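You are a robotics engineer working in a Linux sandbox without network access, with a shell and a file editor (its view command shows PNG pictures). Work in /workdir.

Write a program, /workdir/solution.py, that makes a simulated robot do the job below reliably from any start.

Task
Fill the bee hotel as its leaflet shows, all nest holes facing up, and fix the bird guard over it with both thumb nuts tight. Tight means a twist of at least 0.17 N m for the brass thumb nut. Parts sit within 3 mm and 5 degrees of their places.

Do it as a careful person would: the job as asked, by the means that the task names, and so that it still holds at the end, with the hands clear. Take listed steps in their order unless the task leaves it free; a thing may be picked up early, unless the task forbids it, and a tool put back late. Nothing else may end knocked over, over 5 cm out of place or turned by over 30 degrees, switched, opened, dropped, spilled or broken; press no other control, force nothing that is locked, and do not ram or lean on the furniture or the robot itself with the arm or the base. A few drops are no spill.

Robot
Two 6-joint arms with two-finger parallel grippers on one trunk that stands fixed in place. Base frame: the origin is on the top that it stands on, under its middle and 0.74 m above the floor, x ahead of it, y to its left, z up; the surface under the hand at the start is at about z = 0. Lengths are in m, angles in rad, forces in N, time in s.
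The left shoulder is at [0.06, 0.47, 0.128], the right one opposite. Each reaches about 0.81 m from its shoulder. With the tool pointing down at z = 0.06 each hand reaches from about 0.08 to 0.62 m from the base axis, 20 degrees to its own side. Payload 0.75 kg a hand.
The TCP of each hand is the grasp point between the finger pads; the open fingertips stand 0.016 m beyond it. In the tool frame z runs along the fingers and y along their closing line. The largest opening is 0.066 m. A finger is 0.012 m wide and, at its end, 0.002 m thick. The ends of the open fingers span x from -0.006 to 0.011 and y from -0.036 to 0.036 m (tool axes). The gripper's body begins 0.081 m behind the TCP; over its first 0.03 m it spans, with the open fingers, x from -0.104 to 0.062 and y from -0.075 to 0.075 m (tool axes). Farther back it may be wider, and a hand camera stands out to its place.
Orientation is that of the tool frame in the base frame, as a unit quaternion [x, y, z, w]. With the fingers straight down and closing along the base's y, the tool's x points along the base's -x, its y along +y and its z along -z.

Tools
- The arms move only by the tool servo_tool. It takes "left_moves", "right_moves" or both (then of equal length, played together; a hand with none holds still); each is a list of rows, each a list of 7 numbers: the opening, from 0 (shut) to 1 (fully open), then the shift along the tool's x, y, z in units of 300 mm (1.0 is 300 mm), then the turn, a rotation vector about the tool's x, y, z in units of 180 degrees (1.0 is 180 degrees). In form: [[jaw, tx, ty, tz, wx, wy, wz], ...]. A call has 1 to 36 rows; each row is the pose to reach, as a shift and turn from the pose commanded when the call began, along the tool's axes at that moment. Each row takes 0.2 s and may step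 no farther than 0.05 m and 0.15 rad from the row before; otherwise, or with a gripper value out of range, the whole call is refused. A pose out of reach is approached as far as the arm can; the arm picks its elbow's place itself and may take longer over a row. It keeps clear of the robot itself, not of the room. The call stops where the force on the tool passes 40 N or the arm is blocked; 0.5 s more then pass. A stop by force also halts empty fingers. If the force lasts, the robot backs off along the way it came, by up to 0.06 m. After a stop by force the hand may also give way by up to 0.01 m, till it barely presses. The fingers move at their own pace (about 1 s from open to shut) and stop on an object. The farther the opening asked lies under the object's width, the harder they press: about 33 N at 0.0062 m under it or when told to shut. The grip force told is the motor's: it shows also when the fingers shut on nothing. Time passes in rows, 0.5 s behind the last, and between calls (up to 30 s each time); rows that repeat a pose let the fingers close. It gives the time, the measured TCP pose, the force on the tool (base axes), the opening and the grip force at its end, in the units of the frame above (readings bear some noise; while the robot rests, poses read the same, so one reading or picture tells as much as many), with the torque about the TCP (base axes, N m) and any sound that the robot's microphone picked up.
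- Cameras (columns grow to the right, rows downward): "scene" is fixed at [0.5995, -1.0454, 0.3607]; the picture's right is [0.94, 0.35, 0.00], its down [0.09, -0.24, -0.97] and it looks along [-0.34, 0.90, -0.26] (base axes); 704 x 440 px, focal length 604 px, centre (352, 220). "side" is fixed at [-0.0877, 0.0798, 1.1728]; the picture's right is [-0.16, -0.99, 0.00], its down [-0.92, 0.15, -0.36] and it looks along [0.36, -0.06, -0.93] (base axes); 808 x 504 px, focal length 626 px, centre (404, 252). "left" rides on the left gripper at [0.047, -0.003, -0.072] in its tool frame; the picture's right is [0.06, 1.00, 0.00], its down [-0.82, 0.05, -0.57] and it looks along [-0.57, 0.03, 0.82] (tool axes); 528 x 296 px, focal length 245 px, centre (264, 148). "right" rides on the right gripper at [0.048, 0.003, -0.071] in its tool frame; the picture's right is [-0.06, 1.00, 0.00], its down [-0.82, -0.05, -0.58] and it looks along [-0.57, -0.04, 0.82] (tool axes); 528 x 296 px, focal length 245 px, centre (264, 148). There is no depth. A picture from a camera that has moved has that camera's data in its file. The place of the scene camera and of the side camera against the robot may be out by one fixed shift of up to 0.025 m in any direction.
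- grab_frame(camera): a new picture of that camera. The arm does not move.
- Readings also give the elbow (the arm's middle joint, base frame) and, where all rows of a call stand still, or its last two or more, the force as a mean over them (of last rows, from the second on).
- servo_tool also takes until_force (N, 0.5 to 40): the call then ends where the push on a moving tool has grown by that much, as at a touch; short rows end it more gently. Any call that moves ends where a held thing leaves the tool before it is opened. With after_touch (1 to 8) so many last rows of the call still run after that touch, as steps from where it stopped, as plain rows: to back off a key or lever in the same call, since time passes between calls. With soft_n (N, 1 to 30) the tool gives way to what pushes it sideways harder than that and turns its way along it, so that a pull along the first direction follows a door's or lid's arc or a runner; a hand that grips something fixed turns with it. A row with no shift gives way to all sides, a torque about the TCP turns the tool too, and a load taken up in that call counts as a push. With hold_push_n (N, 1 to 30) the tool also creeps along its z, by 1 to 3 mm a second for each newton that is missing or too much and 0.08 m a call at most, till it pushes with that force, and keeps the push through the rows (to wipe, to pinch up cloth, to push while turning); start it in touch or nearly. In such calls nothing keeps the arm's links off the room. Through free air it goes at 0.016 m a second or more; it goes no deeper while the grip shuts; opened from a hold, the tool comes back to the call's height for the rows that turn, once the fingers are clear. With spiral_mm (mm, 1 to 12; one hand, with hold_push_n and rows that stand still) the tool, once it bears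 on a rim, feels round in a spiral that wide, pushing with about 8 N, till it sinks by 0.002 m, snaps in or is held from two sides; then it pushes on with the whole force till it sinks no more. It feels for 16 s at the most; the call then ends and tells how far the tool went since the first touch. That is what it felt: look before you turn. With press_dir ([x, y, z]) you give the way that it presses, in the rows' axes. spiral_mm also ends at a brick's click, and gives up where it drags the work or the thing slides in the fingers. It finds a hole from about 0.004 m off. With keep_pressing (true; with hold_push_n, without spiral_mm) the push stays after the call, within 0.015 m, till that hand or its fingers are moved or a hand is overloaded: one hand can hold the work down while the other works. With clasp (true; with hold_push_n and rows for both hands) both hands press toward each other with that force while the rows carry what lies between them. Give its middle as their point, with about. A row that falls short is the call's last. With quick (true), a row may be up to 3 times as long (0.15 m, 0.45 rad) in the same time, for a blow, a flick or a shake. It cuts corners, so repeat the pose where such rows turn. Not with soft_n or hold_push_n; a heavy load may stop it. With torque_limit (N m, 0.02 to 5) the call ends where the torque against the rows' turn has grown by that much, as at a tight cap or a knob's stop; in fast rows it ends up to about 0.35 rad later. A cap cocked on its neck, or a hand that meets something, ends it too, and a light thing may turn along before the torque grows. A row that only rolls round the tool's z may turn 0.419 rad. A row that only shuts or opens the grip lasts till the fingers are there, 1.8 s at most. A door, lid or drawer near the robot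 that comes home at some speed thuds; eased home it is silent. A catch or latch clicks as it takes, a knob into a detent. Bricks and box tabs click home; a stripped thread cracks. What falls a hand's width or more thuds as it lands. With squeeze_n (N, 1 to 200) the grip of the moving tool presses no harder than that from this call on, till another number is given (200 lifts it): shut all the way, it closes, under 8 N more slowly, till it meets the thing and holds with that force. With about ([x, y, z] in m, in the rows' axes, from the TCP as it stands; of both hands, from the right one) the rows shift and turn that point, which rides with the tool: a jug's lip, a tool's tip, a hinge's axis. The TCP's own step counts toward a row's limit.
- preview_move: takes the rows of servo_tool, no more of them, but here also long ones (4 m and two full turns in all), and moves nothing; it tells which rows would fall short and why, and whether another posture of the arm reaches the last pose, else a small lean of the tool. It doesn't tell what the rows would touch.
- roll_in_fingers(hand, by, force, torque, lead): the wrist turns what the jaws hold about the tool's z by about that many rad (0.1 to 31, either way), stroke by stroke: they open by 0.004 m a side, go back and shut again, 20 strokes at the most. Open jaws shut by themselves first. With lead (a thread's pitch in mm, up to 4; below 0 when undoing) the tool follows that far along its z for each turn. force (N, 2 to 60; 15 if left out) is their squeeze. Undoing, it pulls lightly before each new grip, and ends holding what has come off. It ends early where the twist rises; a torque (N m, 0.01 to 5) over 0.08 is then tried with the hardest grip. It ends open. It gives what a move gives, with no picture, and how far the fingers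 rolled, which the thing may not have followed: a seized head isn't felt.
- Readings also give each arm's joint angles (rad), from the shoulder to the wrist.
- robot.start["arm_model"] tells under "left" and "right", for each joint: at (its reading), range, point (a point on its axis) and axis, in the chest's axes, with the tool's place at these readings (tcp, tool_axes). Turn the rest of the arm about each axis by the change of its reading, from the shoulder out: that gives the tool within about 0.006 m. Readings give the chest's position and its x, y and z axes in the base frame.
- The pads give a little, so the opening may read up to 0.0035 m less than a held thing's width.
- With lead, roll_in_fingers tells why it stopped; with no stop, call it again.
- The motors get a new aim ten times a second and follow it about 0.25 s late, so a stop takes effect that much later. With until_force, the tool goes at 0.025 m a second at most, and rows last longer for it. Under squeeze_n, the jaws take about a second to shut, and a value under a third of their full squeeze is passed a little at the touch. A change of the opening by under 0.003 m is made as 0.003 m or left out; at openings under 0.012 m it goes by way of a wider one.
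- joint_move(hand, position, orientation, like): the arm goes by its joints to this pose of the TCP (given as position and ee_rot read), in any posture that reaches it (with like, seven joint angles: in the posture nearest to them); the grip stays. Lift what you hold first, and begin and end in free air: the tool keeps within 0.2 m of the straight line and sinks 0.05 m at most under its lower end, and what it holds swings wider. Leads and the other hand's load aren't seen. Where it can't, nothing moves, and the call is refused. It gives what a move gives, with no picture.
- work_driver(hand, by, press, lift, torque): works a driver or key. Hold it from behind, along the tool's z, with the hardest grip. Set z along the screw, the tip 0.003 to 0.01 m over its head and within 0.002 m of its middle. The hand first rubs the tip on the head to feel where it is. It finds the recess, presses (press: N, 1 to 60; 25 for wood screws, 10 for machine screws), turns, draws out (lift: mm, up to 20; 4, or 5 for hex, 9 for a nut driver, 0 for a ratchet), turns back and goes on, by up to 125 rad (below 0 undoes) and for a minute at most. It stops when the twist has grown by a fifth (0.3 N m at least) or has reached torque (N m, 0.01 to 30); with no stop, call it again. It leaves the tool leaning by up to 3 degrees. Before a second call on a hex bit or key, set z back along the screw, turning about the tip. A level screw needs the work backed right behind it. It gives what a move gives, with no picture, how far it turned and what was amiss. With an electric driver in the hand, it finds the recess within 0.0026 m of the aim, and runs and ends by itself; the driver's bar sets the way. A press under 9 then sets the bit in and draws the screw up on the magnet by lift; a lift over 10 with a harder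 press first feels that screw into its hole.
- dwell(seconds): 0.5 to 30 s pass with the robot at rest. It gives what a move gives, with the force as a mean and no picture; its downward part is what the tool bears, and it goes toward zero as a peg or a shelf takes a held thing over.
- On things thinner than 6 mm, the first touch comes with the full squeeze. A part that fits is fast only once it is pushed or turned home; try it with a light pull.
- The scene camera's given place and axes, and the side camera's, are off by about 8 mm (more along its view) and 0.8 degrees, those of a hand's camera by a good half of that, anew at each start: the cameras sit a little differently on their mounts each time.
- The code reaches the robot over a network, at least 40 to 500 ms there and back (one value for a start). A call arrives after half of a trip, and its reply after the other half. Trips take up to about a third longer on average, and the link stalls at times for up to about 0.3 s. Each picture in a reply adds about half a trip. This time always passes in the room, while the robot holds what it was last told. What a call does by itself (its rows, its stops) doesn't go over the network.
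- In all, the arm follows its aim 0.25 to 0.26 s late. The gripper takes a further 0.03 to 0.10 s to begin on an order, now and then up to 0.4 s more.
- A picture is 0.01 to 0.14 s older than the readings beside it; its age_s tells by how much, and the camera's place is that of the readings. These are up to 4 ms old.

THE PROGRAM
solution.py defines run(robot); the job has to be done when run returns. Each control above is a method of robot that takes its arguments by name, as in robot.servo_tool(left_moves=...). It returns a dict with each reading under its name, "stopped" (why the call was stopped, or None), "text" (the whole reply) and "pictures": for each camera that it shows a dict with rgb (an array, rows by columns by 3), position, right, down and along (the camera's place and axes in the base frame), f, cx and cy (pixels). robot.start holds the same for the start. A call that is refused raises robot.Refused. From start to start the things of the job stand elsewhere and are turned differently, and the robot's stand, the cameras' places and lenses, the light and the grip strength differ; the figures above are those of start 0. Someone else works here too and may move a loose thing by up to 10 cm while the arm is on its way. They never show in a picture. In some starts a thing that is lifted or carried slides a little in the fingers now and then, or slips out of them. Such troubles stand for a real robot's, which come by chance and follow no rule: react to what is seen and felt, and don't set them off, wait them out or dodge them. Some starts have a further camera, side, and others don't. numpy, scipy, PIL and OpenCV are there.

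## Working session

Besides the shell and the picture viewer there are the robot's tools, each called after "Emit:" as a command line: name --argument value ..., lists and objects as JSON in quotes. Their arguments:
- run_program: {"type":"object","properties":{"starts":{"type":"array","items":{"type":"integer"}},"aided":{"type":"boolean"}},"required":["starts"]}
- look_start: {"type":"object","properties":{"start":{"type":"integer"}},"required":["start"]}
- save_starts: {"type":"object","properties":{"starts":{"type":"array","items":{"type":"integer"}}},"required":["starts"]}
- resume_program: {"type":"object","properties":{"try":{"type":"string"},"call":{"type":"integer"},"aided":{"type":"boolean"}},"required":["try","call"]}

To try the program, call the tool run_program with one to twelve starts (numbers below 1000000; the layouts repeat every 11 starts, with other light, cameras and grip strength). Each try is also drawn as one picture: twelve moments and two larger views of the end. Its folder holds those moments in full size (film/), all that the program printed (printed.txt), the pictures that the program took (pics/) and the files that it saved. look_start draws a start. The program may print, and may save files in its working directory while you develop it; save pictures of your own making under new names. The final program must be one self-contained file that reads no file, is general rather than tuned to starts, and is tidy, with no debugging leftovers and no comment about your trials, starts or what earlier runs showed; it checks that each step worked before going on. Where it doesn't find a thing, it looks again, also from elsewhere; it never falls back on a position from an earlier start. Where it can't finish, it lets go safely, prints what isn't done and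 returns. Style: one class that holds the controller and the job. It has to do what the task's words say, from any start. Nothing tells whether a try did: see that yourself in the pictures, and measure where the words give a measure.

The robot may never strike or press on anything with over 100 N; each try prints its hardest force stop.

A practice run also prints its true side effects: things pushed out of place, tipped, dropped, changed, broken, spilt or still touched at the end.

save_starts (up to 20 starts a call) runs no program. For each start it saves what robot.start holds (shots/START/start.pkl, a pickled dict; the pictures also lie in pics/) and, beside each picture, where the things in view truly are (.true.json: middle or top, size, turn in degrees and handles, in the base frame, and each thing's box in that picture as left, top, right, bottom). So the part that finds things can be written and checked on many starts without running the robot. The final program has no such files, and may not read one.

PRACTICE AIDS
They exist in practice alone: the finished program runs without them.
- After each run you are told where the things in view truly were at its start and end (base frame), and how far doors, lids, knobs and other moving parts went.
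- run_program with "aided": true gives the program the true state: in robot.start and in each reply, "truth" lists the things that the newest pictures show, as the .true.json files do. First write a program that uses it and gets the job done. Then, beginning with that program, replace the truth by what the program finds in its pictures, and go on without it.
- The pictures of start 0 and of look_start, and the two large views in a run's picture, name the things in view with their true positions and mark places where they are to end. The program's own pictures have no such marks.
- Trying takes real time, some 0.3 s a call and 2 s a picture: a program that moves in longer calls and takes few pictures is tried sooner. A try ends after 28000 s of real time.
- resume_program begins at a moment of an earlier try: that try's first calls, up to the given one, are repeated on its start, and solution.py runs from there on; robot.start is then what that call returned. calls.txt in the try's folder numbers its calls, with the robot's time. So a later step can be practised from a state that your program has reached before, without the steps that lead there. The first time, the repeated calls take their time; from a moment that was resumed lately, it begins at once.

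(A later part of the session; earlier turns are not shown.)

View /workdir/v/a.png

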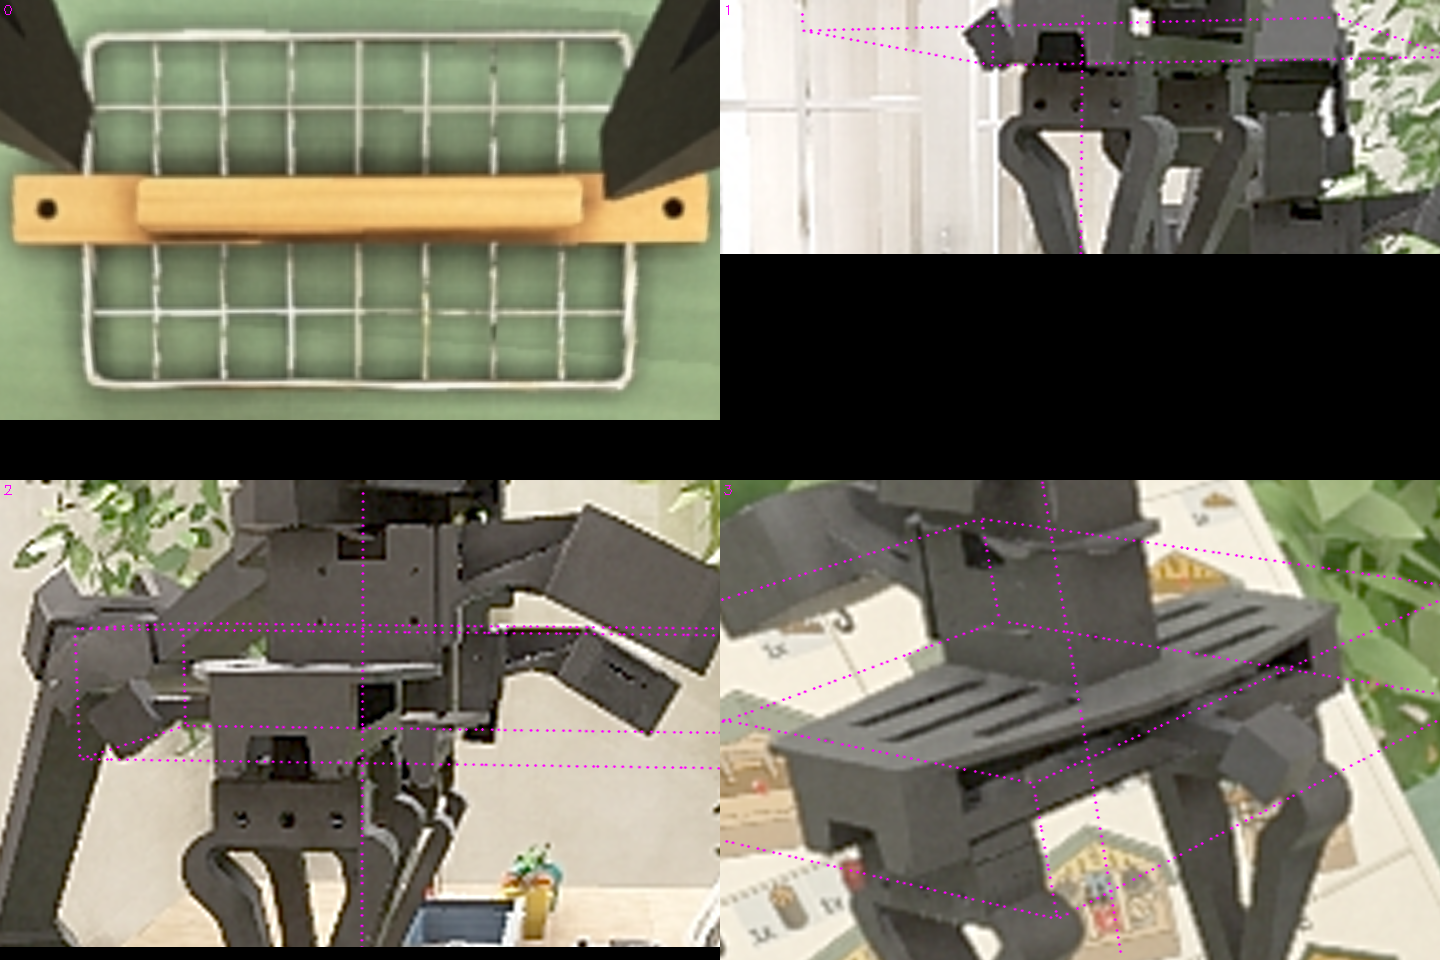

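```bash
cd /workdir && ls -la && cat geo.py
```

```text
total 480
drwxr-xr-x  8 agent agent   4096 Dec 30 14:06 .
drwxr-xr-x 22 root  root    4096 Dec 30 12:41 ..
drwxr-xr-x  2 agent agent   4096 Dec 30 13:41 __pycache__
-rw-r--r--  1 agent agent 350120 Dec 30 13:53 armdata.pkl
-rw-r--r--  1 agent agent   1844 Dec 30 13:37 ba0.py
-rw-r--r--  1 agent agent   1287 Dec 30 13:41 ex.py
-rw-r--r--  1 agent agent  13905 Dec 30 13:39 geo.py
-rw-r--r--  1 agent agent   1082 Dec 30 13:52 he.pkl
-rw-r--r--  1 agent agent   1188 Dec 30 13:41 kin0.py
-rw-r--r--  1 agent agent    835 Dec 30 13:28 mont.py
drwxr-xr-x  2 agent agent   4096 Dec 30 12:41 pics
-rw-r--r--  1 agent agent    858 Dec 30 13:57 plot.py
-rw-r--r--  1 agent agent   7504 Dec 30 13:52 pm.py
drwxr-xr-x 10 agent agent   4096 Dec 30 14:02 runs
drwxr-xr-x 22 agent agent   4096 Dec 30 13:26 shots
-rw-r--r--  1 agent agent   1254 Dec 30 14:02 solution.py
drwxr-xr-x  3 agent agent   4096 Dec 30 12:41 start0
-rw-r--r--  1 agent agent    716 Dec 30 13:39 t1.py
-rw-r--r--  1 agent agent    988 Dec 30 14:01 t10.py
-rw-r--r--  1 agent agent    609 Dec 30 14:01 t11.py
-rw-r--r--  1 agent agent   1422 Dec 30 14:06 t12.py
-rw-r--r--  1 agent agent   1507 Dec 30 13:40 t2.py
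-rw-r--r--  1 agent agent    800 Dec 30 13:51 t3.py
-rw-r--r--  1 agent agent    835 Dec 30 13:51 t4.py
-rw-r--r--  1 agent agent   2962 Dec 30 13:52 t5.py
-rw-r--r--  1 agent agent   1035 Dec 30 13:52 t6.py
-rw-r--r--  1 agent agent   1229 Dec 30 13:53 t7.py
-rw-r--r--  1 agent agent   1068 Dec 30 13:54 t8.py
-rw-r--r--  1 agent agent    904 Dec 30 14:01 t9.py
drwxr-xr-x  2 agent agent   4096 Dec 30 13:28 v
from types import SimpleNamespace as Rec

import cv2
import numpy as np
from scipy.spatial import cKDTree
from scipy.spatial.transform import Rotation

MM = 1e-3
DEG = np.pi / 180
UP = np.array([0.0, 0.0, 1.0])


# ---------------------------------------------------------------- rigid motions

def rot(vector):
    return cv2.Rodrigues(np.asarray(vector, float))[0]


def turn_of(matrix):
    return Rotation.from_matrix(matrix[:3, :3]).as_rotvec()


def frame(position=(0, 0, 0), axes=None):
    pose = np.eye(4)
    pose[:3, 3] = position
    if axes is not None:
        pose[:3, :3] = axes
    return pose


def flat(x, y, yaw=0.0, z=0.0):
    return frame((x, y, z), rot((0, 0, yaw)))


def inv(pose):
    return frame(-pose[:3, :3].T @ pose[:3, 3], pose[:3, :3].T)


def carry(pose, points):
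    return np.asarray(points, float) @ pose[:3, :3].T + pose[:3, 3]


def nudge(step):
    """The pose that a shift and a rotation vector stand for."""
    return frame(step[:3], rot(step[3:]))


def step_of(pose):
    return np.r_[pose[:3, 3], turn_of(pose)]


def adjoint(pose):
    """Carries a small step from the axes of pose to those of its parent."""
    axes, out = pose[:3, :3], np.zeros((6, 6))
    out[:3, :3] = out[3:, 3:] = axes
    out[:3, 3:] = np.cross(pose[:3, 3], axes.T).T
    return out


def yaw_of(pose):
    return np.arctan2(pose[1, 0], pose[0, 0])


def tilt_of(pose):
    return np.arccos(np.clip(pose[2, 2], -1, 1))


def wrap(angle, period=2 * np.pi):
    return (angle + period / 2) % period - period / 2


def spread(*sigmas):
    """Covariance of a pose from three sigmas in mm and three in degrees."""
    return np.diag((np.array(sigmas, float) * [MM, MM, MM, DEG, DEG, DEG]) ** 2)


# ---------------------------------------------------------------- shapes (drawn in mm)

def shape():
    return Rec(points=np.zeros((0, 3)), tangents=np.zeros((0, 3)), pitch=np.zeros(0),
               planes=np.zeros((0, 10, 4)), hulls=[], rods=[])


def add_samples(model, points, tangents, pitch):
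    model.points = np.r_[model.points, points * MM]
    model.tangents = np.r_[model.tangents, tangents]
    model.pitch = np.r_[model.pitch, np.full(len(points), pitch * MM)]


def add_line(model, *corners):
    corners = np.array(corners, float)
    for a, b in zip(corners, corners[1:]):
        length = np.linalg.norm(b - a)
        count = int(length + 0.37) + 1
        along = np.linspace(0.8, length - 0.8, count)[:, None]
        add_samples(model, a + along * (b - a) / length, np.tile((b - a) / length, (count, 1)), length / count)


def add_outline(model, polygon, z):
    add_line(model, *[(x, y, z) for x, y in list(polygon) + [polygon[0]]])


def add_uprights(model, polygon, z0, z1):
    for x, y in polygon:
        add_line(model, (x, y, z0), (x, y, z1))


def add_ring(model, x, y, z, radius):
    count = int(radius * 8 + 0.37) + 6
    angle = np.arange(count) * 2 * np.pi / count
    cos, sin, zero = np.cos(angle), np.sin(angle), np.zeros(count)
    add_samples(model, np.c_[x + radius * cos, y + radius * sin, z + zero], np.c_[-sin, cos, zero],
                2 * np.pi * radius / count)


def add_prism(model, polygon, z0, z1):
    """A convex solid that hides what lies behind it."""
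    polygon = np.array(polygon, float)
    sides = np.roll(polygon, -1, 0) - polygon
    normals = np.c_[sides[:, 1], -sides[:, 0]] / np.linalg.norm(sides, axis=1)[:, None]
    normals *= np.sign(np.sum(normals * (polygon - polygon.mean(0)), 1))[:, None]
    planes = np.tile([0, 0, 1.0, z1], (10, 1))
    planes[1] = 0, 0, -1, -z0
    planes[2:2 + len(polygon)] = np.c_[normals, np.zeros(len(polygon)), np.sum(normals * polygon, 1)]
    model.planes = np.r_[model.planes, [planes * [1, 1, 1, MM]]]
    model.hulls.append(np.array([(x, y, z) for z in (z0, z1) for x, y in polygon]) * MM)


def add_rod(model, x, y, radius, z0, z1, outline=True):
    add_prism(model, circle(8, radius * 1.03, x, y), z0, z1)
    if outline:
        model.rods.append(np.array([x, y, radius, z0, z1]) * MM)


def circle(count, radius, x=0.0, y=0.0, phase=0.0):
    angles = phase + np.arange(count) * 2 * np.pi / count
    return [(x + radius * np.cos(a), y + radius * np.sin(a)) for a in angles]


def rectangle(x0, x1, y0, y1):
    return [(x0, y0), (x1, y0), (x1, y1), (x0, y1)]


def add_solid(model, polygon, z0, z1, foot=True):
    add_prism(model, polygon, z0, z1)
    add_outline(model, polygon, z1)
    add_uprights(model, polygon, z0, z1)
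    if foot:
        add_outline(model, polygon, z0)


# ---------------------------------------------------------------- pictures

def project(view, points):
    """Pixels of points given in the camera's axes."""
    return points[..., :2] / np.maximum(points[..., 2:], 1e-3) * view.f + view.centre


def sample(image, pixels):
    grid = pixels.reshape(-1, pixels.shape[-2], 2).astype(np.float32)
    values = cv2.remap(image, grid, None, cv2.INTER_LINEAR, borderMode=cv2.BORDER_REPLICATE)
    return values.reshape(pixels.shape[:-1] + image.shape[2:])


def open_view(picture):
    rgb = picture['rgb'].astype(np.float32)
    return Rec(rgb=rgb, f=picture['f'], centre=np.array([picture['cx'], picture['cy']]) - 0.5,
               size=np.array(rgb.shape[1::-1]), smooth=cv2.GaussianBlur(rgb, (0, 0), 0.6),
               told=frame(picture['position'], Rotation.from_matrix(
                   np.c_[picture['right'], picture['down'], picture['along']]).as_matrix()),
               free=np.ones(rgb.shape[:2], np.float32), fields={})


def hidden(model, pose, points, margin):
    """Which points (camera axes) lie behind the solids of a model grown by margin."""
    if not len(points):
        return np.zeros(0, bool)
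    back = inv(pose)
    eye = back[:3, 3]
    rays = carry(back, points) - eye
    normals = model.planes[..., :3]
    room = (model.planes[..., 3] + margin - normals @ eye)[..., None]
    rate = normals @ rays.T
    rate[np.abs(rate) < 1e-9] = 1e-9
    cross = room / rate
    enter = np.where(rate < 0, cross, 0).max(1)
    leave = np.where(rate > 0, cross, 1).min(1)
    return (enter < leave).any(0)


def contour(model, pose):
    """A model's edge samples together with the outlines of its rods as the camera sees them."""
    points, tangents, pitch = [model.points], [model.tangents], [model.pitch]
    eye = inv(pose)[:3, 3]
    for x, y, radius, z0, z1 in model.rods:
        bearing = np.arctan2(eye[1] - y, eye[0] - x)
        half = np.arccos(min(1.0, radius / max(np.hypot(eye[0] - x, eye[1] - y), 1e-6)))
        heights = np.linspace(z0 + MM, z1 - MM, int((z1 - z0) / MM + 0.37))
        for angle in (bearing - half, bearing + half):
            foot = x + radius * np.cos(angle), y + radius * np.sin(angle), 0
            points.append(foot + heights[:, None] * UP)
            tangents.append(np.tile(UP, (len(heights), 1)))
            pitch.append(np.full(len(heights), MM))
    return np.concatenate(points), np.concatenate(tangents), np.concatenate(pitch)


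def seen_edges(view, model, pose, others=(), spacing=3.0, apart=2.0):
    """Evenly spaced samples of the edges of a model that the camera can see."""
    points, tangents, pitch = contour(model, pose)
    local = carry(pose, points)
    pixels = project(view, local)
    run = project(view, local + tangents @ pose[:3, :3].T * pitch[:, None]) - pixels
    length = np.linalg.norm(run, axis=1)
    inside = (local[:, 2] > 0.02) & (pixels > 2).all(1) & (pixels < view.size - 3).all(1)
    inside &= length > 0.15 * pitch * view.f / np.maximum(local[:, 2], 0.02)
    keep = np.flatnonzero(np.diff(np.floor(np.cumsum(length * inside) / spacing), prepend=0) > 0)
    keep = keep[view.free[pixels[keep, 1].round().astype(int), pixels[keep, 0].round().astype(int)] > 0.5]
    keep = keep[~hidden(model, pose, local[keep], -0.25 * MM)]
    for other, other_pose in others:
        keep = keep[~hidden(other, other_pose, local[keep], 0.7 * MM)]
    normals = run[keep, ::-1] * [1, -1] / length[keep, None]
    if apart and len(keep):
        a, b = cKDTree(pixels[keep]).query_pairs(apart + 1, output_type='ndarray').T
        across = np.abs(np.sum((pixels[keep[a]] - pixels[keep[b]]) * normals[a], 1))
        twin = (np.abs(np.sum(normals[a] * normals[b], 1)) > 0.97) & (across > 0.5) & (across < apart)
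        lone = np.setdiff1d(np.arange(len(keep)), np.r_[a[twin], b[twin]])
        keep, normals = keep[lone], normals[lone]
    return Rec(index=keep, points=points[keep], pixels=pixels[keep], normals=normals)


def pixel_rates(view, pose, points):
    """How the pixels of a model's points move with a small step of its pose (n, 2, 6)."""
    local = carry(pose, points)
    lens = np.zeros((len(points), 2, 3))
    lens[:, 0, 0] = lens[:, 1, 1] = view.f / local[:, 2]
    lens[:, :, 2] = -view.f * local[:, :2] / local[:, 2:] ** 2
    shift = lens @ pose[:3, :3]
    return np.concatenate([shift, np.cross(points[:, None, :], shift)], 2)


def edge_offsets(view, edges, reach):
    """For each sample, the way along its normal to the likeliest edge, and that edge's strength."""
    offsets = np.arange(-reach - 1, reach + 1.01, 0.5)
    line = edges.pixels[:, None] + offsets[None, :, None] * edges.normals[:, None]
    side = (edges.normals[:, ::-1] * [1, -1])[:, None]
    profile = (2 * sample(view.smooth, line) + sample(view.smooth, line + side)
               + sample(view.smooth, line - side)) / 4
    slope = np.linalg.norm(profile[:, 2:] - profile[:, :-2], axis=2) * (sample(view.free, line)[:, 1:-1] > 0.5)
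    before, at, after = slope[:, :-2], slope[:, 1:-1], slope[:, 2:]
    offsets = offsets[2:-2]
    merit = (at >= before) * (at > after) * (before > 0) * (after > 0) * at / (at + 25)
    best = np.argmax(merit * np.exp(-0.5 * (offsets / (0.7 * reach)) ** 2), 1)
    pick = np.arange(len(best)), best
    fine = 0.25 * (after[pick] - before[pick]) / np.maximum(2 * at[pick] - before[pick] - after[pick], 1e-6)
    return offsets[best] + np.clip(fine, -0.25, 0.25), at[pick] * (merit[pick] > 0)


def edge_field(view, blur):
    """Edge direction (doubled angle) times a saturating strength, blurred."""
    if blur not in view.fields:
        if blur:
            view.fields[blur] = cv2.GaussianBlur(edge_field(view, 0), (0, 0), blur)
        else:
            gx = cv2.Sobel(view.smooth, cv2.CV_32F, 1, 0) / 8
            gy = cv2.Sobel(view.smooth, cv2.CV_32F, 0, 1) / 8
            xx, yy, xy = (gx * gx).sum(2), (gy * gy).sum(2), (gx * gy).sum(2)
            view.fields[0] = np.dstack([xx - yy, 2 * xy]) * (view.free / (xx + yy + 9 ** 2))[..., None]
    return view.fields[blur]


def search_pose(view, model, pose, cov, others, rng, count=1500):
    """Anneals a cloud of poses drawn from cov onto the picture's edges."""
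    edges = seen_edges(view, model, pose, others, apart=0)
    if len(edges.index) < 8:
        return pose
    some = rng.permutation(len(edges.index))[:220]
    pixels, normals = edges.pixels[some], edges.normals[some]
    root = np.linalg.cholesky(cov + 1e-14 * np.eye(6))
    rates = pixel_rates(view, pose, edges.points[some]) @ root
    doubled = np.c_[normals[:, 0] ** 2 - normals[:, 1] ** 2, 2 * normals[:, 0] * normals[:, 1]]
    power = np.einsum('nij,nik->jk', rates, rates) / len(some)
    cloud = rng.normal(size=(count, 6)) * 1.3
    cloud[0] = 0
    wide = np.sqrt(np.trace(power))
    for blur in [b for b in (6, 4, 3, 2, 1.5) if b < wide / 1.5] + [1, 1]:
        moved = pixels + (cloud @ rates.reshape(-1, 6).T).reshape(len(cloud), -1, 2)
        score = np.einsum('kni,ni->k', sample(edge_field(view, blur), moved), doubled) / len(some)
        score = score / max(score.max(), 1e-6) - 0.006 * (cloud ** 2).sum(1)
        elite = cloud[np.argsort(-score)[:count // 25]]
        jitter = np.linalg.cholesky(np.linalg.inv(power / (0.4 * blur) ** 2 + 3 * np.eye(6)))
        cloud = np.r_[elite, np.repeat(elite, 16, 0) + rng.normal(size=(16 * len(elite), 6)) @ jitter.T]
    return pose @ nudge(root @ cloud[0])


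def refine_pose(view, model, pose, prior, cov, others=(), reaches=(3, 2, 1.5, 1.5)):
    """Robust least squares on the edges. Gives the pose, what the picture tells of it, and the share matched."""
    stiffness = np.linalg.inv(cov)
    info, match, count = np.zeros((6, 6)), 0.0, 0
    for reach in reaches:
        edges = seen_edges(view, model, pose, others)
        count = len(edges.index)
        if count < 6:
            return Rec(pose=pose, info=np.zeros((6, 6)), match=0.0, count=count, miss=0.0)
        offsets, strength = edge_offsets(view, edges, reach)
        rates = np.einsum('ni,nij->nj', edges.normals, pixel_rates(view, pose, edges.points))
        trust = strength ** 2 / (strength ** 2 + 12 ** 2) * min(1.0, 60 / count) ** 0.5 / 0.6 ** 2
        drift, step = step_of(inv(prior) @ pose), np.zeros(6)
        for width in (0.8 * reach, 0.5 * reach, 0.35 * reach, 0.3 * reach):
            weight = trust / (1 + ((offsets - rates @ step) / width) ** 2) ** 2
            info = (rates.T * weight) @ rates
            step = np.linalg.solve(info + stiffness, rates.T @ (weight * offsets) - stiffness @ drift)
        match = np.mean((np.abs(offsets - rates @ step) < 0.8) * np.clip(strength / 8, 0, 1))
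        pose = pose @ nudge(step)
    drift = step_of(inv(prior) @ pose)
    return Rec(pose=pose, info=info, match=match, count=count, miss=np.sqrt(drift @ stiffness @ drift))


def fit_pose(view, model, prior, cov, others=(), tries=2):
    """The pose of a model in the camera's axes, from a prior and its covariance in the model's axes."""
    rng = np.random.default_rng(0)
    starts = [prior] + [search_pose(view, model, prior, cov, others, rng) for _ in range(tries)]
    fits = [refine_pose(view, model, start, prior, cov, others, (4, 3, 2, 1.5, 1.5)) for start in starts]
    most = max(fit.count for fit in fits)
    return max(fits, key=lambda fit: fit.match * (fit.count / max(most, 1)) ** 0.5 - 0.002 * fit.miss ** 2)
```

```bash
cd /workdir && cat pm.py && cat kin0.py && cat ex.py && cat t7.py && cat t5.py && cat mont.py
```

```text
# parametric models for measuring
from geo import *
PAR=dict(
 case=dict(a=89,A=111.3,B=75.4,b=57,H=70,F=10,g=5.5,gs=5.5,xg=32,w=7.5,rx=133.85,ry=75.9,rx2=127.9,ry2=65.5,ap=139.7,ap2=153.1,R=92.7,px=103.2,ps=114,pt=135,pr=6,sr=3),
 long=dict(L=93.5,t=7,H=60,xg=32,w=7.4,d=30),
 short=dict(L=61.5,t=7,H=60,w=7.4,d=30),
 loft=dict(L=100.5,D=61,H=58,ky=22,kr=8,kz=83,s1=28,s2=52,sw=2.5,y1=8,y2=36,y3=8,y4=22),
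 guard=dict(L=114,w=10,h=6,hl=75,hw=7,H=20,px=104.6,hr=3.5,mx=92,my=59,mz=2),
 red=dict(w=24,H=76,p=12,r=6.5),oak=dict(w=24,H=80,p=14,r=3.5),blue=dict(w=24,H=80,p=11,r=2),
 birch=dict(w=24,H=80,p=13.5,r=3.2,r0=3.2),bamboo=dict(H=80,p=15.7,R=7.8,r=5),reed=dict(H=80,p=9.5,p2=18.8,R=4.7,r=3),
 rack=dict(L=82,w=17,H=20,p=42,r=6,ri=4,T=89),nut=dict(R=12,H=10,r=2.5))
def build(name,p=None):
    p=Rec(**(p or PAR[name])); m=shape()
    if name=='case':
        a,b,A,B,H,F=p.a,p.b,p.A,p.B,p.H,p.F
        x1,x2=p.xg-p.w,p.xg+p.w
        q=[(x1,b),(x1,b+p.g),(x2,b+p.g),(x2,b),(a,b),(a,p.w),(a+p.gs,p.w)]
        half=q+[(x,-y) for x,y in q[::-1]]; inner=half+[(-x,y) for x,y in half[::-1]]
        add_outline(m,inner,H); add_outline(m,rectangle(-A,A,-B,B),H)
        add_uprights(m,inner,F,H); add_uprights(m,[(-A,-B),(A,-B)],0,H)
        add_outline(m,rectangle(-a,a,-b,b),F); add_line(m,(-A,B,0),(-A,-B,0),(A,-B,0),(A,B,0))
        add_prism(m,rectangle(-A,A,-B,B),0,F)
        for s in (-1,1):
            add_prism(m,rectangle(-A,A,s*(b+p.g),s*B),0,H); add_prism(m,rectangle(s*(a+p.gs),s*A,-B,B),0,H)
            add_prism(m,rectangle(-x1,x1,s*b,s*B),0,H)
            for t in (-1,1):
                add_prism(m,rectangle(t*x2,t*A,s*b,s*B),0,H); add_prism(m,rectangle(t*a,t*A,s*p.w,s*B),0,H)
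            roof=[(0,p.ap),(s*p.rx2,p.ry2),(s*p.rx,p.ry),(0,p.ap2)]
            add_prism(m,roof,0,p.R); add_line(m,*[(x,y,p.R) for x,y in roof]); add_uprights(m,roof[1:3],0,p.R)
            add_rod(m,s*p.px,0,p.pr,H,p.ps); add_ring(m,s*p.px,0,p.ps,p.pr); add_rod(m,s*p.px,0,p.sr,p.ps,p.pt); add_ring(m,s*p.px,0,p.pt,p.sr*0.8)
    elif name=='long':
        xs=[-p.L,-p.xg-p.w,-p.xg+p.w,p.xg-p.w,p.xg+p.w,p.L]
        add_prism(m,rectangle(-p.L,p.L,-p.t,p.t),0,p.H-p.d); add_outline(m,rectangle(-p.L,p.L,-p.t,p.t),0); add_uprights(m,rectangle(-p.L,p.L,-p.t,p.t),0,p.H-p.d)
        for i in (0,2,4): add_solid(m,rectangle(xs[i],xs[i+1],-p.t,p.t),p.H-p.d,p.H,False)
        for i in (1,3): add_outline(m,rectangle(xs[i],xs[i+1],-p.t,p.t),p.H-p.d)
    elif name=='short':
        add_solid(m,rectangle(-p.L,p.L,-p.t,p.t),p.d,p.H,False)
        for s in (-1,1):
            r=rectangle(s*p.w,s*p.L,-p.t,p.t); add_prism(m,r,0,p.H); add_outline(m,r,0); add_uprights(m,r,0,p.d)
        add_outline(m,rectangle(-p.w,p.w,-p.t,p.t),p.d)
    elif name=='loft':
        add_solid(m,[(-p.L,0),(p.L,0),(0,p.D)],0,p.H); add_rod(m,0,p.ky,p.kr,p.H,p.kz); add_ring(m,0,p.ky,p.kz,p.kr)
        for s in (-1,1):
            add_outline(m,rectangle(s*p.s1-p.sw,s*p.s1+p.sw,p.y1,p.y2),p.H); add_outline(m,rectangle(s*p.s2-p.sw,s*p.s2+p.sw,p.y3,p.y4),p.H)
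    elif name=='guard':
        add_solid(m,rectangle(-p.L,p.L,-p.w,p.w),0,p.h); add_solid(m,rectangle(-p.hl,p.hl,-p.hw,p.hw),p.h,p.H,False)
        for s in (-1,1): add_ring(m,s*p.px,0,p.h,p.hr)
    elif name in('red','oak','blue'):
        add_solid(m,rectangle(-p.w,p.w,-p.w,p.w),0,p.H)
        g={'red':[-1,1],'oak':[-1,0,1],'blue':[-1.5,-.5,.5,1.5]}[name]
        for i in g:
            for j in g: add_ring(m,i*p.p,j*p.p,p.H,p.r)
    elif name=='birch':
        add_rod(m,0,0,p.w,0,p.H); add_ring(m,0,0,p.H,p.w); add_ring(m,0,0,0,p.w); add_ring(m,0,0,p.H,p.r0)
        for x,y in circle(6,p.p): add_ring(m,x,y,p.H,p.r)
    elif name in('bamboo','reed'):
        c=[(0,0)]+circle(6,p.p)+(circle(12,p.p2) if name=='reed' else [])
        for x,y in c: add_ring(m,x,y,p.H,p.r)
        for x,y in c[-(12 if name=='reed' else 6):]: add_rod(m,x,y,p.R,0,p.H); 
        add_rod(m,0,0,(p.p2 if name=='reed' else p.p),0,p.H,False)
    elif name=='rack':
        add_solid(m,rectangle(-p.L,p.L,-p.w,p.w),0,p.H)
        for i in(-1.5,-.5,.5,1.5): add_rod(m,i*p.p,0,p.r,p.H,p.T); add_ring(m,i*p.p,0,p.T,p.r); add_ring(m,i*p.p,0,p.T,p.ri)
    elif name=='nut':
        add_rod(m,0,0,p.R,0,p.H); add_ring(m,0,0,p.H,p.R); add_ring(m,0,0,p.H,p.r); add_ring(m,0,0,0,p.R)
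    return m
def darkmask(v):
    g=v.smooth; mx=g.max(2); sat=mx-g.min(2)
    d=((sat<22)&(mx<150)).astype(np.uint8); d[:90]=0
    d=cv2.morphologyEx(d,cv2.MORPH_OPEN,np.ones((3,3),np.uint8))
    n,l,st,_=cv2.connectedComponentsWithStats(d); k=np.isin(l,[i for i in range(1,n) if st[i,4]>3000])
    v.free=1-cv2.dilate(k.astype(np.uint8),np.ones((7,7),np.uint8)).astype(np.float32)
def overlay(v,items,s=3,box=None,others=()):
    im=cv2.resize(v.rgb[:,:,::-1].astype(np.uint8),None,fx=s,fy=s,interpolation=cv2.INTER_CUBIC)
    for k,(m,T) in enumerate(items):
        e=seen_edges(v,m,T,[o for j,o in enumerate(items) if j!=k]+list(others),spacing=2,apart=0)
        for u in (e.pixels+0.5)*s-0.5: cv2.circle(im,tuple(np.round(u*16).astype(int).tolist()),12,(255,0,255),-1,cv2.LINE_AA,4)
    if box is not None: im=im[max(0,int(box[1]*s)):int(box[3]*s),max(0,int(box[0]*s)):int(box[2]*s)]
    return im
def measure(name,views,poses,fixed,reaches=(4,3,3,2,2,2,1.5,1.5,1.5),priors=None,cov=None):
    p=dict(PAR[name]); K=[k for k in p if k not in fixed]; p0=dict(p); n=len(K)
    for reach in reaches:
        m=build(name,p); ms=[build(name,{**p,k:p[k]+1e-4}) for k in K]
        Js=[];rs=[];ws=[]
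        for i,v in enumerate(views):
            T=poses[i]; e=seen_edges(v,m,T,spacing=1.5); o,s=edge_offsets(v,e,reach)
            R=np.einsum('ni,nij->nj',e.normals,pixel_rates(v,T,e.points))
            J=np.zeros((len(o),n+6*len(views))); J[:,n+6*i:n+6*i+6]=R
            for j,mm in enumerate(ms):
                c=contour(mm,T)[0]
                if len(c)==len(contour(m,T)[0]): J[:,j]=np.sum(R[:,:3]*(c[e.index]-e.points),1)/1e-4
            Js.append(J);rs.append(o);ws.append(s**2/(s**2+144))
        J=np.concatenate(Js);r=np.concatenate(rs);w0=np.concatenate(ws); x=np.zeros(J.shape[1])
        P=np.zeros((J.shape[1],)*2); P[:n,:n]=np.eye(n)*0.05; d=np.zeros(J.shape[1]); d[:n]=[p[k]-p0[k] for k in K]
        for i in range(len(views)):
            sl=slice(n+6*i,n+6*i+6)
            if priors is not None: P[sl,sl]=np.linalg.inv(cov); d[sl]=step_of(inv(priors[i])@poses[i])
            else: P[sl,sl]=np.eye(6)*10
        for wd in (reach*.8,reach*.5,reach*.3):
            w=w0/(1+((r-J@x)/wd)**2)**2; Hh=(J.T*w)@J+P; x=np.linalg.solve(Hh,J.T@(w*r)-P@d)
        for j,k in enumerate(K): p[k]+=x[j]
        for i in range(len(views)): poses[i]=poses[i]@nudge(x[n+6*i:n+6*i+6])
    sd=np.sqrt(np.diag(np.linalg.inv(Hh)))[:n]*0.5
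    print(name,'rms %.2f'%np.sqrt(np.sum(w*(r-J@x)**2)/w.sum()),' '.join(f'{k}={p[k]:.2f}({s:.2f})' for k,s in zip(K,sd)))
    return p,poses
def maskf(v,T,gap):
    # T: tool in camera
    free=np.ones(v.free.shape,np.uint8)
    for s in(-1,1):
        g=gap*500
        for hull in ([(x,s*(g+y),16) for x in(-2.2,7.7) for y in(0,1.9)]+[(x,s*(g+y),-42) for x in(-23,19.5) for y in(5,27)],
                     [(x,s*(g+y),z) for x,z in((25.5,-42),(22,-38),(-10,-38),(-10,-60),(20,-60)) for y in(2,45)]):
            px=project(v,carry(T,np.array(hull)*MM)); cv2.fillConvexPoly(free,cv2.convexHull(px.round().astype(np.int32)),0)
    v.free=cv2.erode(free,np.ones((5,5),np.uint8)).astype(np.float32)
PAR['case'].update(H=72,F=12.2,R=94.7,ps=116,pt=137,px=103.1)
from geo import *
J=[0,1,3,4,5,6]
class Kin:
    def __init__(s,start,h):
        m=start['arm_model'][h]; s.at=np.array(m['at'])[J]; s.rng=np.array(m['range'])[J]
        s.pt=np.array(m['point'])[J]+[0,0,0.128]; s.ax=np.array(m['axis'])[J]; s.ax/=np.linalg.norm(s.ax,axis=1)[:,None]
        s.T0=frame(np.array(m['tcp'])+[0,0,0.128],Rotation.from_matrix(np.array(m['tool_axes']).T).as_matrix())
    def fk(s,q,jac=False):
        T=np.eye(4); P=[];A=[]
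        for p,a,d in zip(s.pt,s.ax,q-s.at):
            P.append(carry(T,p));A.append(T[:3,:3]@a); R=rot(a*d); T=T@frame(p-R@p,R)
        T=T@s.T0
        if not jac: return T
        P=np.array(P);A=np.array(A); return T,np.r_[np.cross(A,T[:3,3]-P).T,A.T],P,A
    def ik(s,G,q):
        q=np.array(q,float)
        for _ in range(60):
            T,Jm,_,_=s.fk(q,True); e=np.r_[G[:3,3]-T[:3,3],turn_of(G[:3,:3]@T[:3,:3].T)]
            if np.abs(e).max()<1e-6: return q
            d=np.linalg.solve(Jm.T@Jm+1e-5*np.eye(6),Jm.T@e); q+=d*min(1,0.4/np.abs(d).max())
        return None
def meas(r,h): return frame(r[h+'_position'],Rotation.from_quat(r[h+'_ee_rot']).as_matrix())
def qof(r,h): return np.array(r[h+'_joint angles'])[J]
import pickle
from kin0 import *
def down(yaw,pitch=0.0): return rot((0,0,yaw))@rot((0,-pitch,0))@np.diag([-1.,1,-1])
class Ex:
    def __init__(s,robot):
        s.r=robot; s.log=[]; s.last=robot.start; s.cmd={}; s.jaw={'left':1.0,'right':1.0}; s.k={h:Kin(robot.start,h) for h in('left','right')}
        s.log.append(('start',None,{k:v for k,v in robot.start.items() if k!='pictures'},None))
    def jm(s,h,T):
        r=s.r.joint_move(hand=h,position=T[:3,3].tolist(),orientation=Rotation.from_matrix(T[:3,:3]).as_quat().tolist())
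        s.cmd[h]=T; s.last=r; s.log.append(('jm',h,r,T)); return r
    def mv(s,h,T,tag='mv',step=0.04,hold=0,**kw):
        d=step_of(inv(s.cmd[h])@T); n=int(max(np.linalg.norm(d[:3])/step,np.linalg.norm(d[3:])/0.13))+1
        rows=[[s.jaw[h]]+(d*min(i,n)/n/[.3,.3,.3,np.pi,np.pi,np.pi]).tolist() for i in range(1,n+1+hold)]
        r=s.r.servo_tool(**{h+'_moves':rows},**kw); s.cmd[h]=T; s.last=r; s.log.append((tag,h,r,T))
        if r['stopped'] or 'reach' in r['text']: print(tag,r['stopped'],[k for k in r if 'reach' in k])
        return r
    def snap(s,cam,name='pic'):
        r=s.r.grab_frame(camera=cam); s.log.append((name,cam,r['pictures'][cam],s.last)); return r['pictures'][cam]
    def save(s): pickle.dump(s.log,open('log.pkl','wb'))
import pickle
from kin0 import *
from scipy.optimize import least_squares
np.set_printoptions(linewidth=200,suppress=True,precision=2)
D=pickle.load(open('armdata.pkl','rb'))
def grav(k,q):
    T,Jm,P,A=k.fk(q,True); g=np.array([0,0,-9.81]); t=np.zeros(6)
    for first,pt,mass in ((1,(P[1]+P[2])/2,0.8),(2,P[3],0.8),(4,P[4]+(T[:3,3]-P[4])*0.35,0.9)):
        for j in range(first+1): t[j]+=A[j]@np.cross(pt-P[j],g*mass)
    return t
if __name__=='__main__':
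 for key,d in D.items():
  k=d['k']; R=[r for r in d['rows'] if r['tag']=='pic' and r['match']>0.65 and r['q'] is not None]
  G=[grav(k,r['q']) for r in R]
  for mode in (0,1):
    def err(x):
        W=d['W']@flat(*x[:3]); X=d['X']@nudge(x[3:9]); out=[]
        for r,g in zip(R,G):
            q=r['q']+x[9:15]+(x[15:21]*g if mode else 0); T=k.fk(q); out.append(step_of(inv(T)@W@inv(r['T'])@inv(X)))
        return np.array(out)
    s=least_squares(lambda x:np.r_[(err(x)/[1e-3,1e-3,1e-3,4e-3,4e-3,4e-3]).ravel(),x[:3]/[5e-4,5e-4,5e-3],x[3:9]/[5e-4,5e-4,5e-4,5e-3,5e-3,5e-3],x[9:]/0.05],np.zeros(21),loss='soft_l1')
    e=err(s.x); print(key,mode,'res',e.std(0)*[1e3,1e3,1e3,57.3,57.3,57.3],'off',s.x[9:15]/DEG,'flex',s.x[15:]/DEG if mode else '', 'he',s.x[3:9]*1000)
import pickle
from kin0 import *
from pm import overlay
from mont import mont
np.set_printoptions(linewidth=200,suppress=True,precision=2)
p=dict(x1=8,x2=-2,t=1.2,z=16,dx1=9,dy1=12,dx3=-8,dy3=0.7,z3=16)
def fm(p,gap):
    p=Rec(**p); m=shape(); g=gap*500
    for s in(-1,1):
        add_line(m,(p.x1+p.dx1,s*(g+p.t+p.dy1),p.z-28),(p.x1,s*(g+p.t),p.z))
        add_line(m,(p.x1,s*g,p.z),(p.x2,s*g,p.z3),(p.x2+p.dx3,s*(g+p.dy3),p.z-40))
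    m.planes=np.tile([0,0,1.,-1],(1,10,1))*np.r_[1,-1,[1]*8][None,:,None]; m.planes[...,3]=-1
    return m
sets=[]
for st in (0,5,8):
  L=pickle.load(open(f'runs/004_start{st}/log.pkl','rb'))
  for h in('left','right'):
    F=[l for l in L if l[0]=='fingers' and l[1]==h][1:]
    sets.append(dict(v=[(open_view(l[2]),l[3][h+'_finger_gap']) for l in F],T0=inv(open_view(F[0][2]).told)@meas(F[0][3],h)))
for st in range(20):
  if st in(0,5,8): continue
  d=pickle.load(open(f'shots/{st}/start.pkl','rb'))
  for h in('left','right'):
    v=open_view(d['pictures'][h]); sets.append(dict(v=[(v,d[h+'_finger_gap'])],T0=inv(v.told)@meas(d,h)))
for S in sets:
    Ad=adjoint(inv(S['T0'])); S['cov']=Ad@spread(2.5,2.5,2.5,.35,.35,.35)@Ad.T
for outer in range(3):
  use=sets[:6] if outer==0 else sets
  for S in use:
    v,g=S['v'][-1]; f=fit_pose(v,fm(p,g),S['T0'],S['cov']*(4 if outer==0 else 1),tries=3); S['T']=f.pose; S['m']=f.match
  K=[k for k in p if k!='z']; n=len(K)
  for reach in ((8,6,6,4,4,3,3,2,2) if outer==0 else (3,2,1.5,1.5)):
    Js=[];rs=[];ws=[]
    for i,S in enumerate(use):
      for v,g in S['v']:
        m=fm(p,g); T=S['T']; e=seen_edges(v,m,T,spacing=2); o,s=edge_offsets(v,e,reach)
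        R=np.einsum('ni,nij->nj',e.normals,pixel_rates(v,T,e.points)); Jm=np.zeros((len(o),n+6*len(use))); Jm[:,n+6*i:n+6*i+6]=R
        for j,k in enumerate(K):
            c=fm({**p,k:p[k]+1e-5},g).points
            if len(c)==len(m.points): Jm[:,j]=np.sum(R[:,:3]*(c[e.index]-e.points),1)/1e-5
        Js.append(Jm);rs.append(o);ws.append(s**2/(s**2+400))
    Jm=np.concatenate(Js);r=np.concatenate(rs);w0=np.concatenate(ws)*3;x=np.zeros(Jm.shape[1]);P=np.eye(len(x))*0.02;d=np.zeros(len(x))
    for i,S in enumerate(use):
        sl=slice(n+6*i,n+6*i+6);P[sl,sl]=np.linalg.inv(S['cov']);d[sl]=step_of(inv(S['T0'])@S['T'])
    for wd in (reach*.8,reach*.5,reach*.3):
        w=w0/(1+((r-Jm@x)/wd)**2)**2;x=np.linalg.solve((Jm.T*w)@Jm+P,Jm.T@(w*r)-P@d)
    for j,k in enumerate(K):p[k]+=x[j]
    for i,S in enumerate(use):S['T']=S['T']@nudge(x[n+6*i:n+6*i+6])
  print({k:round(float(v),2) for k,v in p.items()},np.sqrt(np.sum(w*(r-Jm@x)**2)/w.sum()),np.round([S['m'] for S in use],2))
X=np.array([np.r_[(inv(S['T'])[:3,3]-inv(S['T0'])[:3,3])*1000,turn_of(inv(S['T'])@S['T0'])/DEG] for S in sets])
print(X[:6]);print(X.mean(0),X.std(0),np.abs(X).max(0))
pickle.dump([inv(S['T']) for S in sets[:6]],open('he.pkl','wb'))
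mont([overlay(v,[(fm(p,g),sets[3]['T'])],3,(100,80,400,220)) for v,g in sets[3]['v'][::3]],2,'v/a.png')
import sys,cv2,numpy as np
def mont(files,cols,out,scale=1.0,labels=True):
    ims=[cv2.imread(f) if isinstance(f,str) else f for f in files]
    ims=[cv2.resize(i,None,fx=scale,fy=scale,interpolation=cv2.INTER_CUBIC if scale>1 else cv2.INTER_AREA) for i in ims if i is not None]
    h=max(i.shape[0] for i in ims);w=max(i.shape[1] for i in ims)
    rows=(len(ims)+cols-1)//cols
    M=np.zeros((rows*h,cols*w,3),np.uint8)
    for k,i in enumerate(ims):
        M[(k//cols)*h:(k//cols)*h+i.shape[0],(k%cols)*w:(k%cols)*w+i.shape[1]]=i
        if labels:
            t=files[k].split('/')[-1][:-4] if isinstance(files[k],str) else str(k)
            cv2.putText(M,t,((k%cols)*w+3,(k//cols)*h+14),0,0.45,(255,0,255),1)
    cv2.imwrite(out,M)
if __name__=='__main__':
    mont(sys.argv[4:],int(sys.argv[2]),sys.argv[1],float(sys.argv[3]))
```

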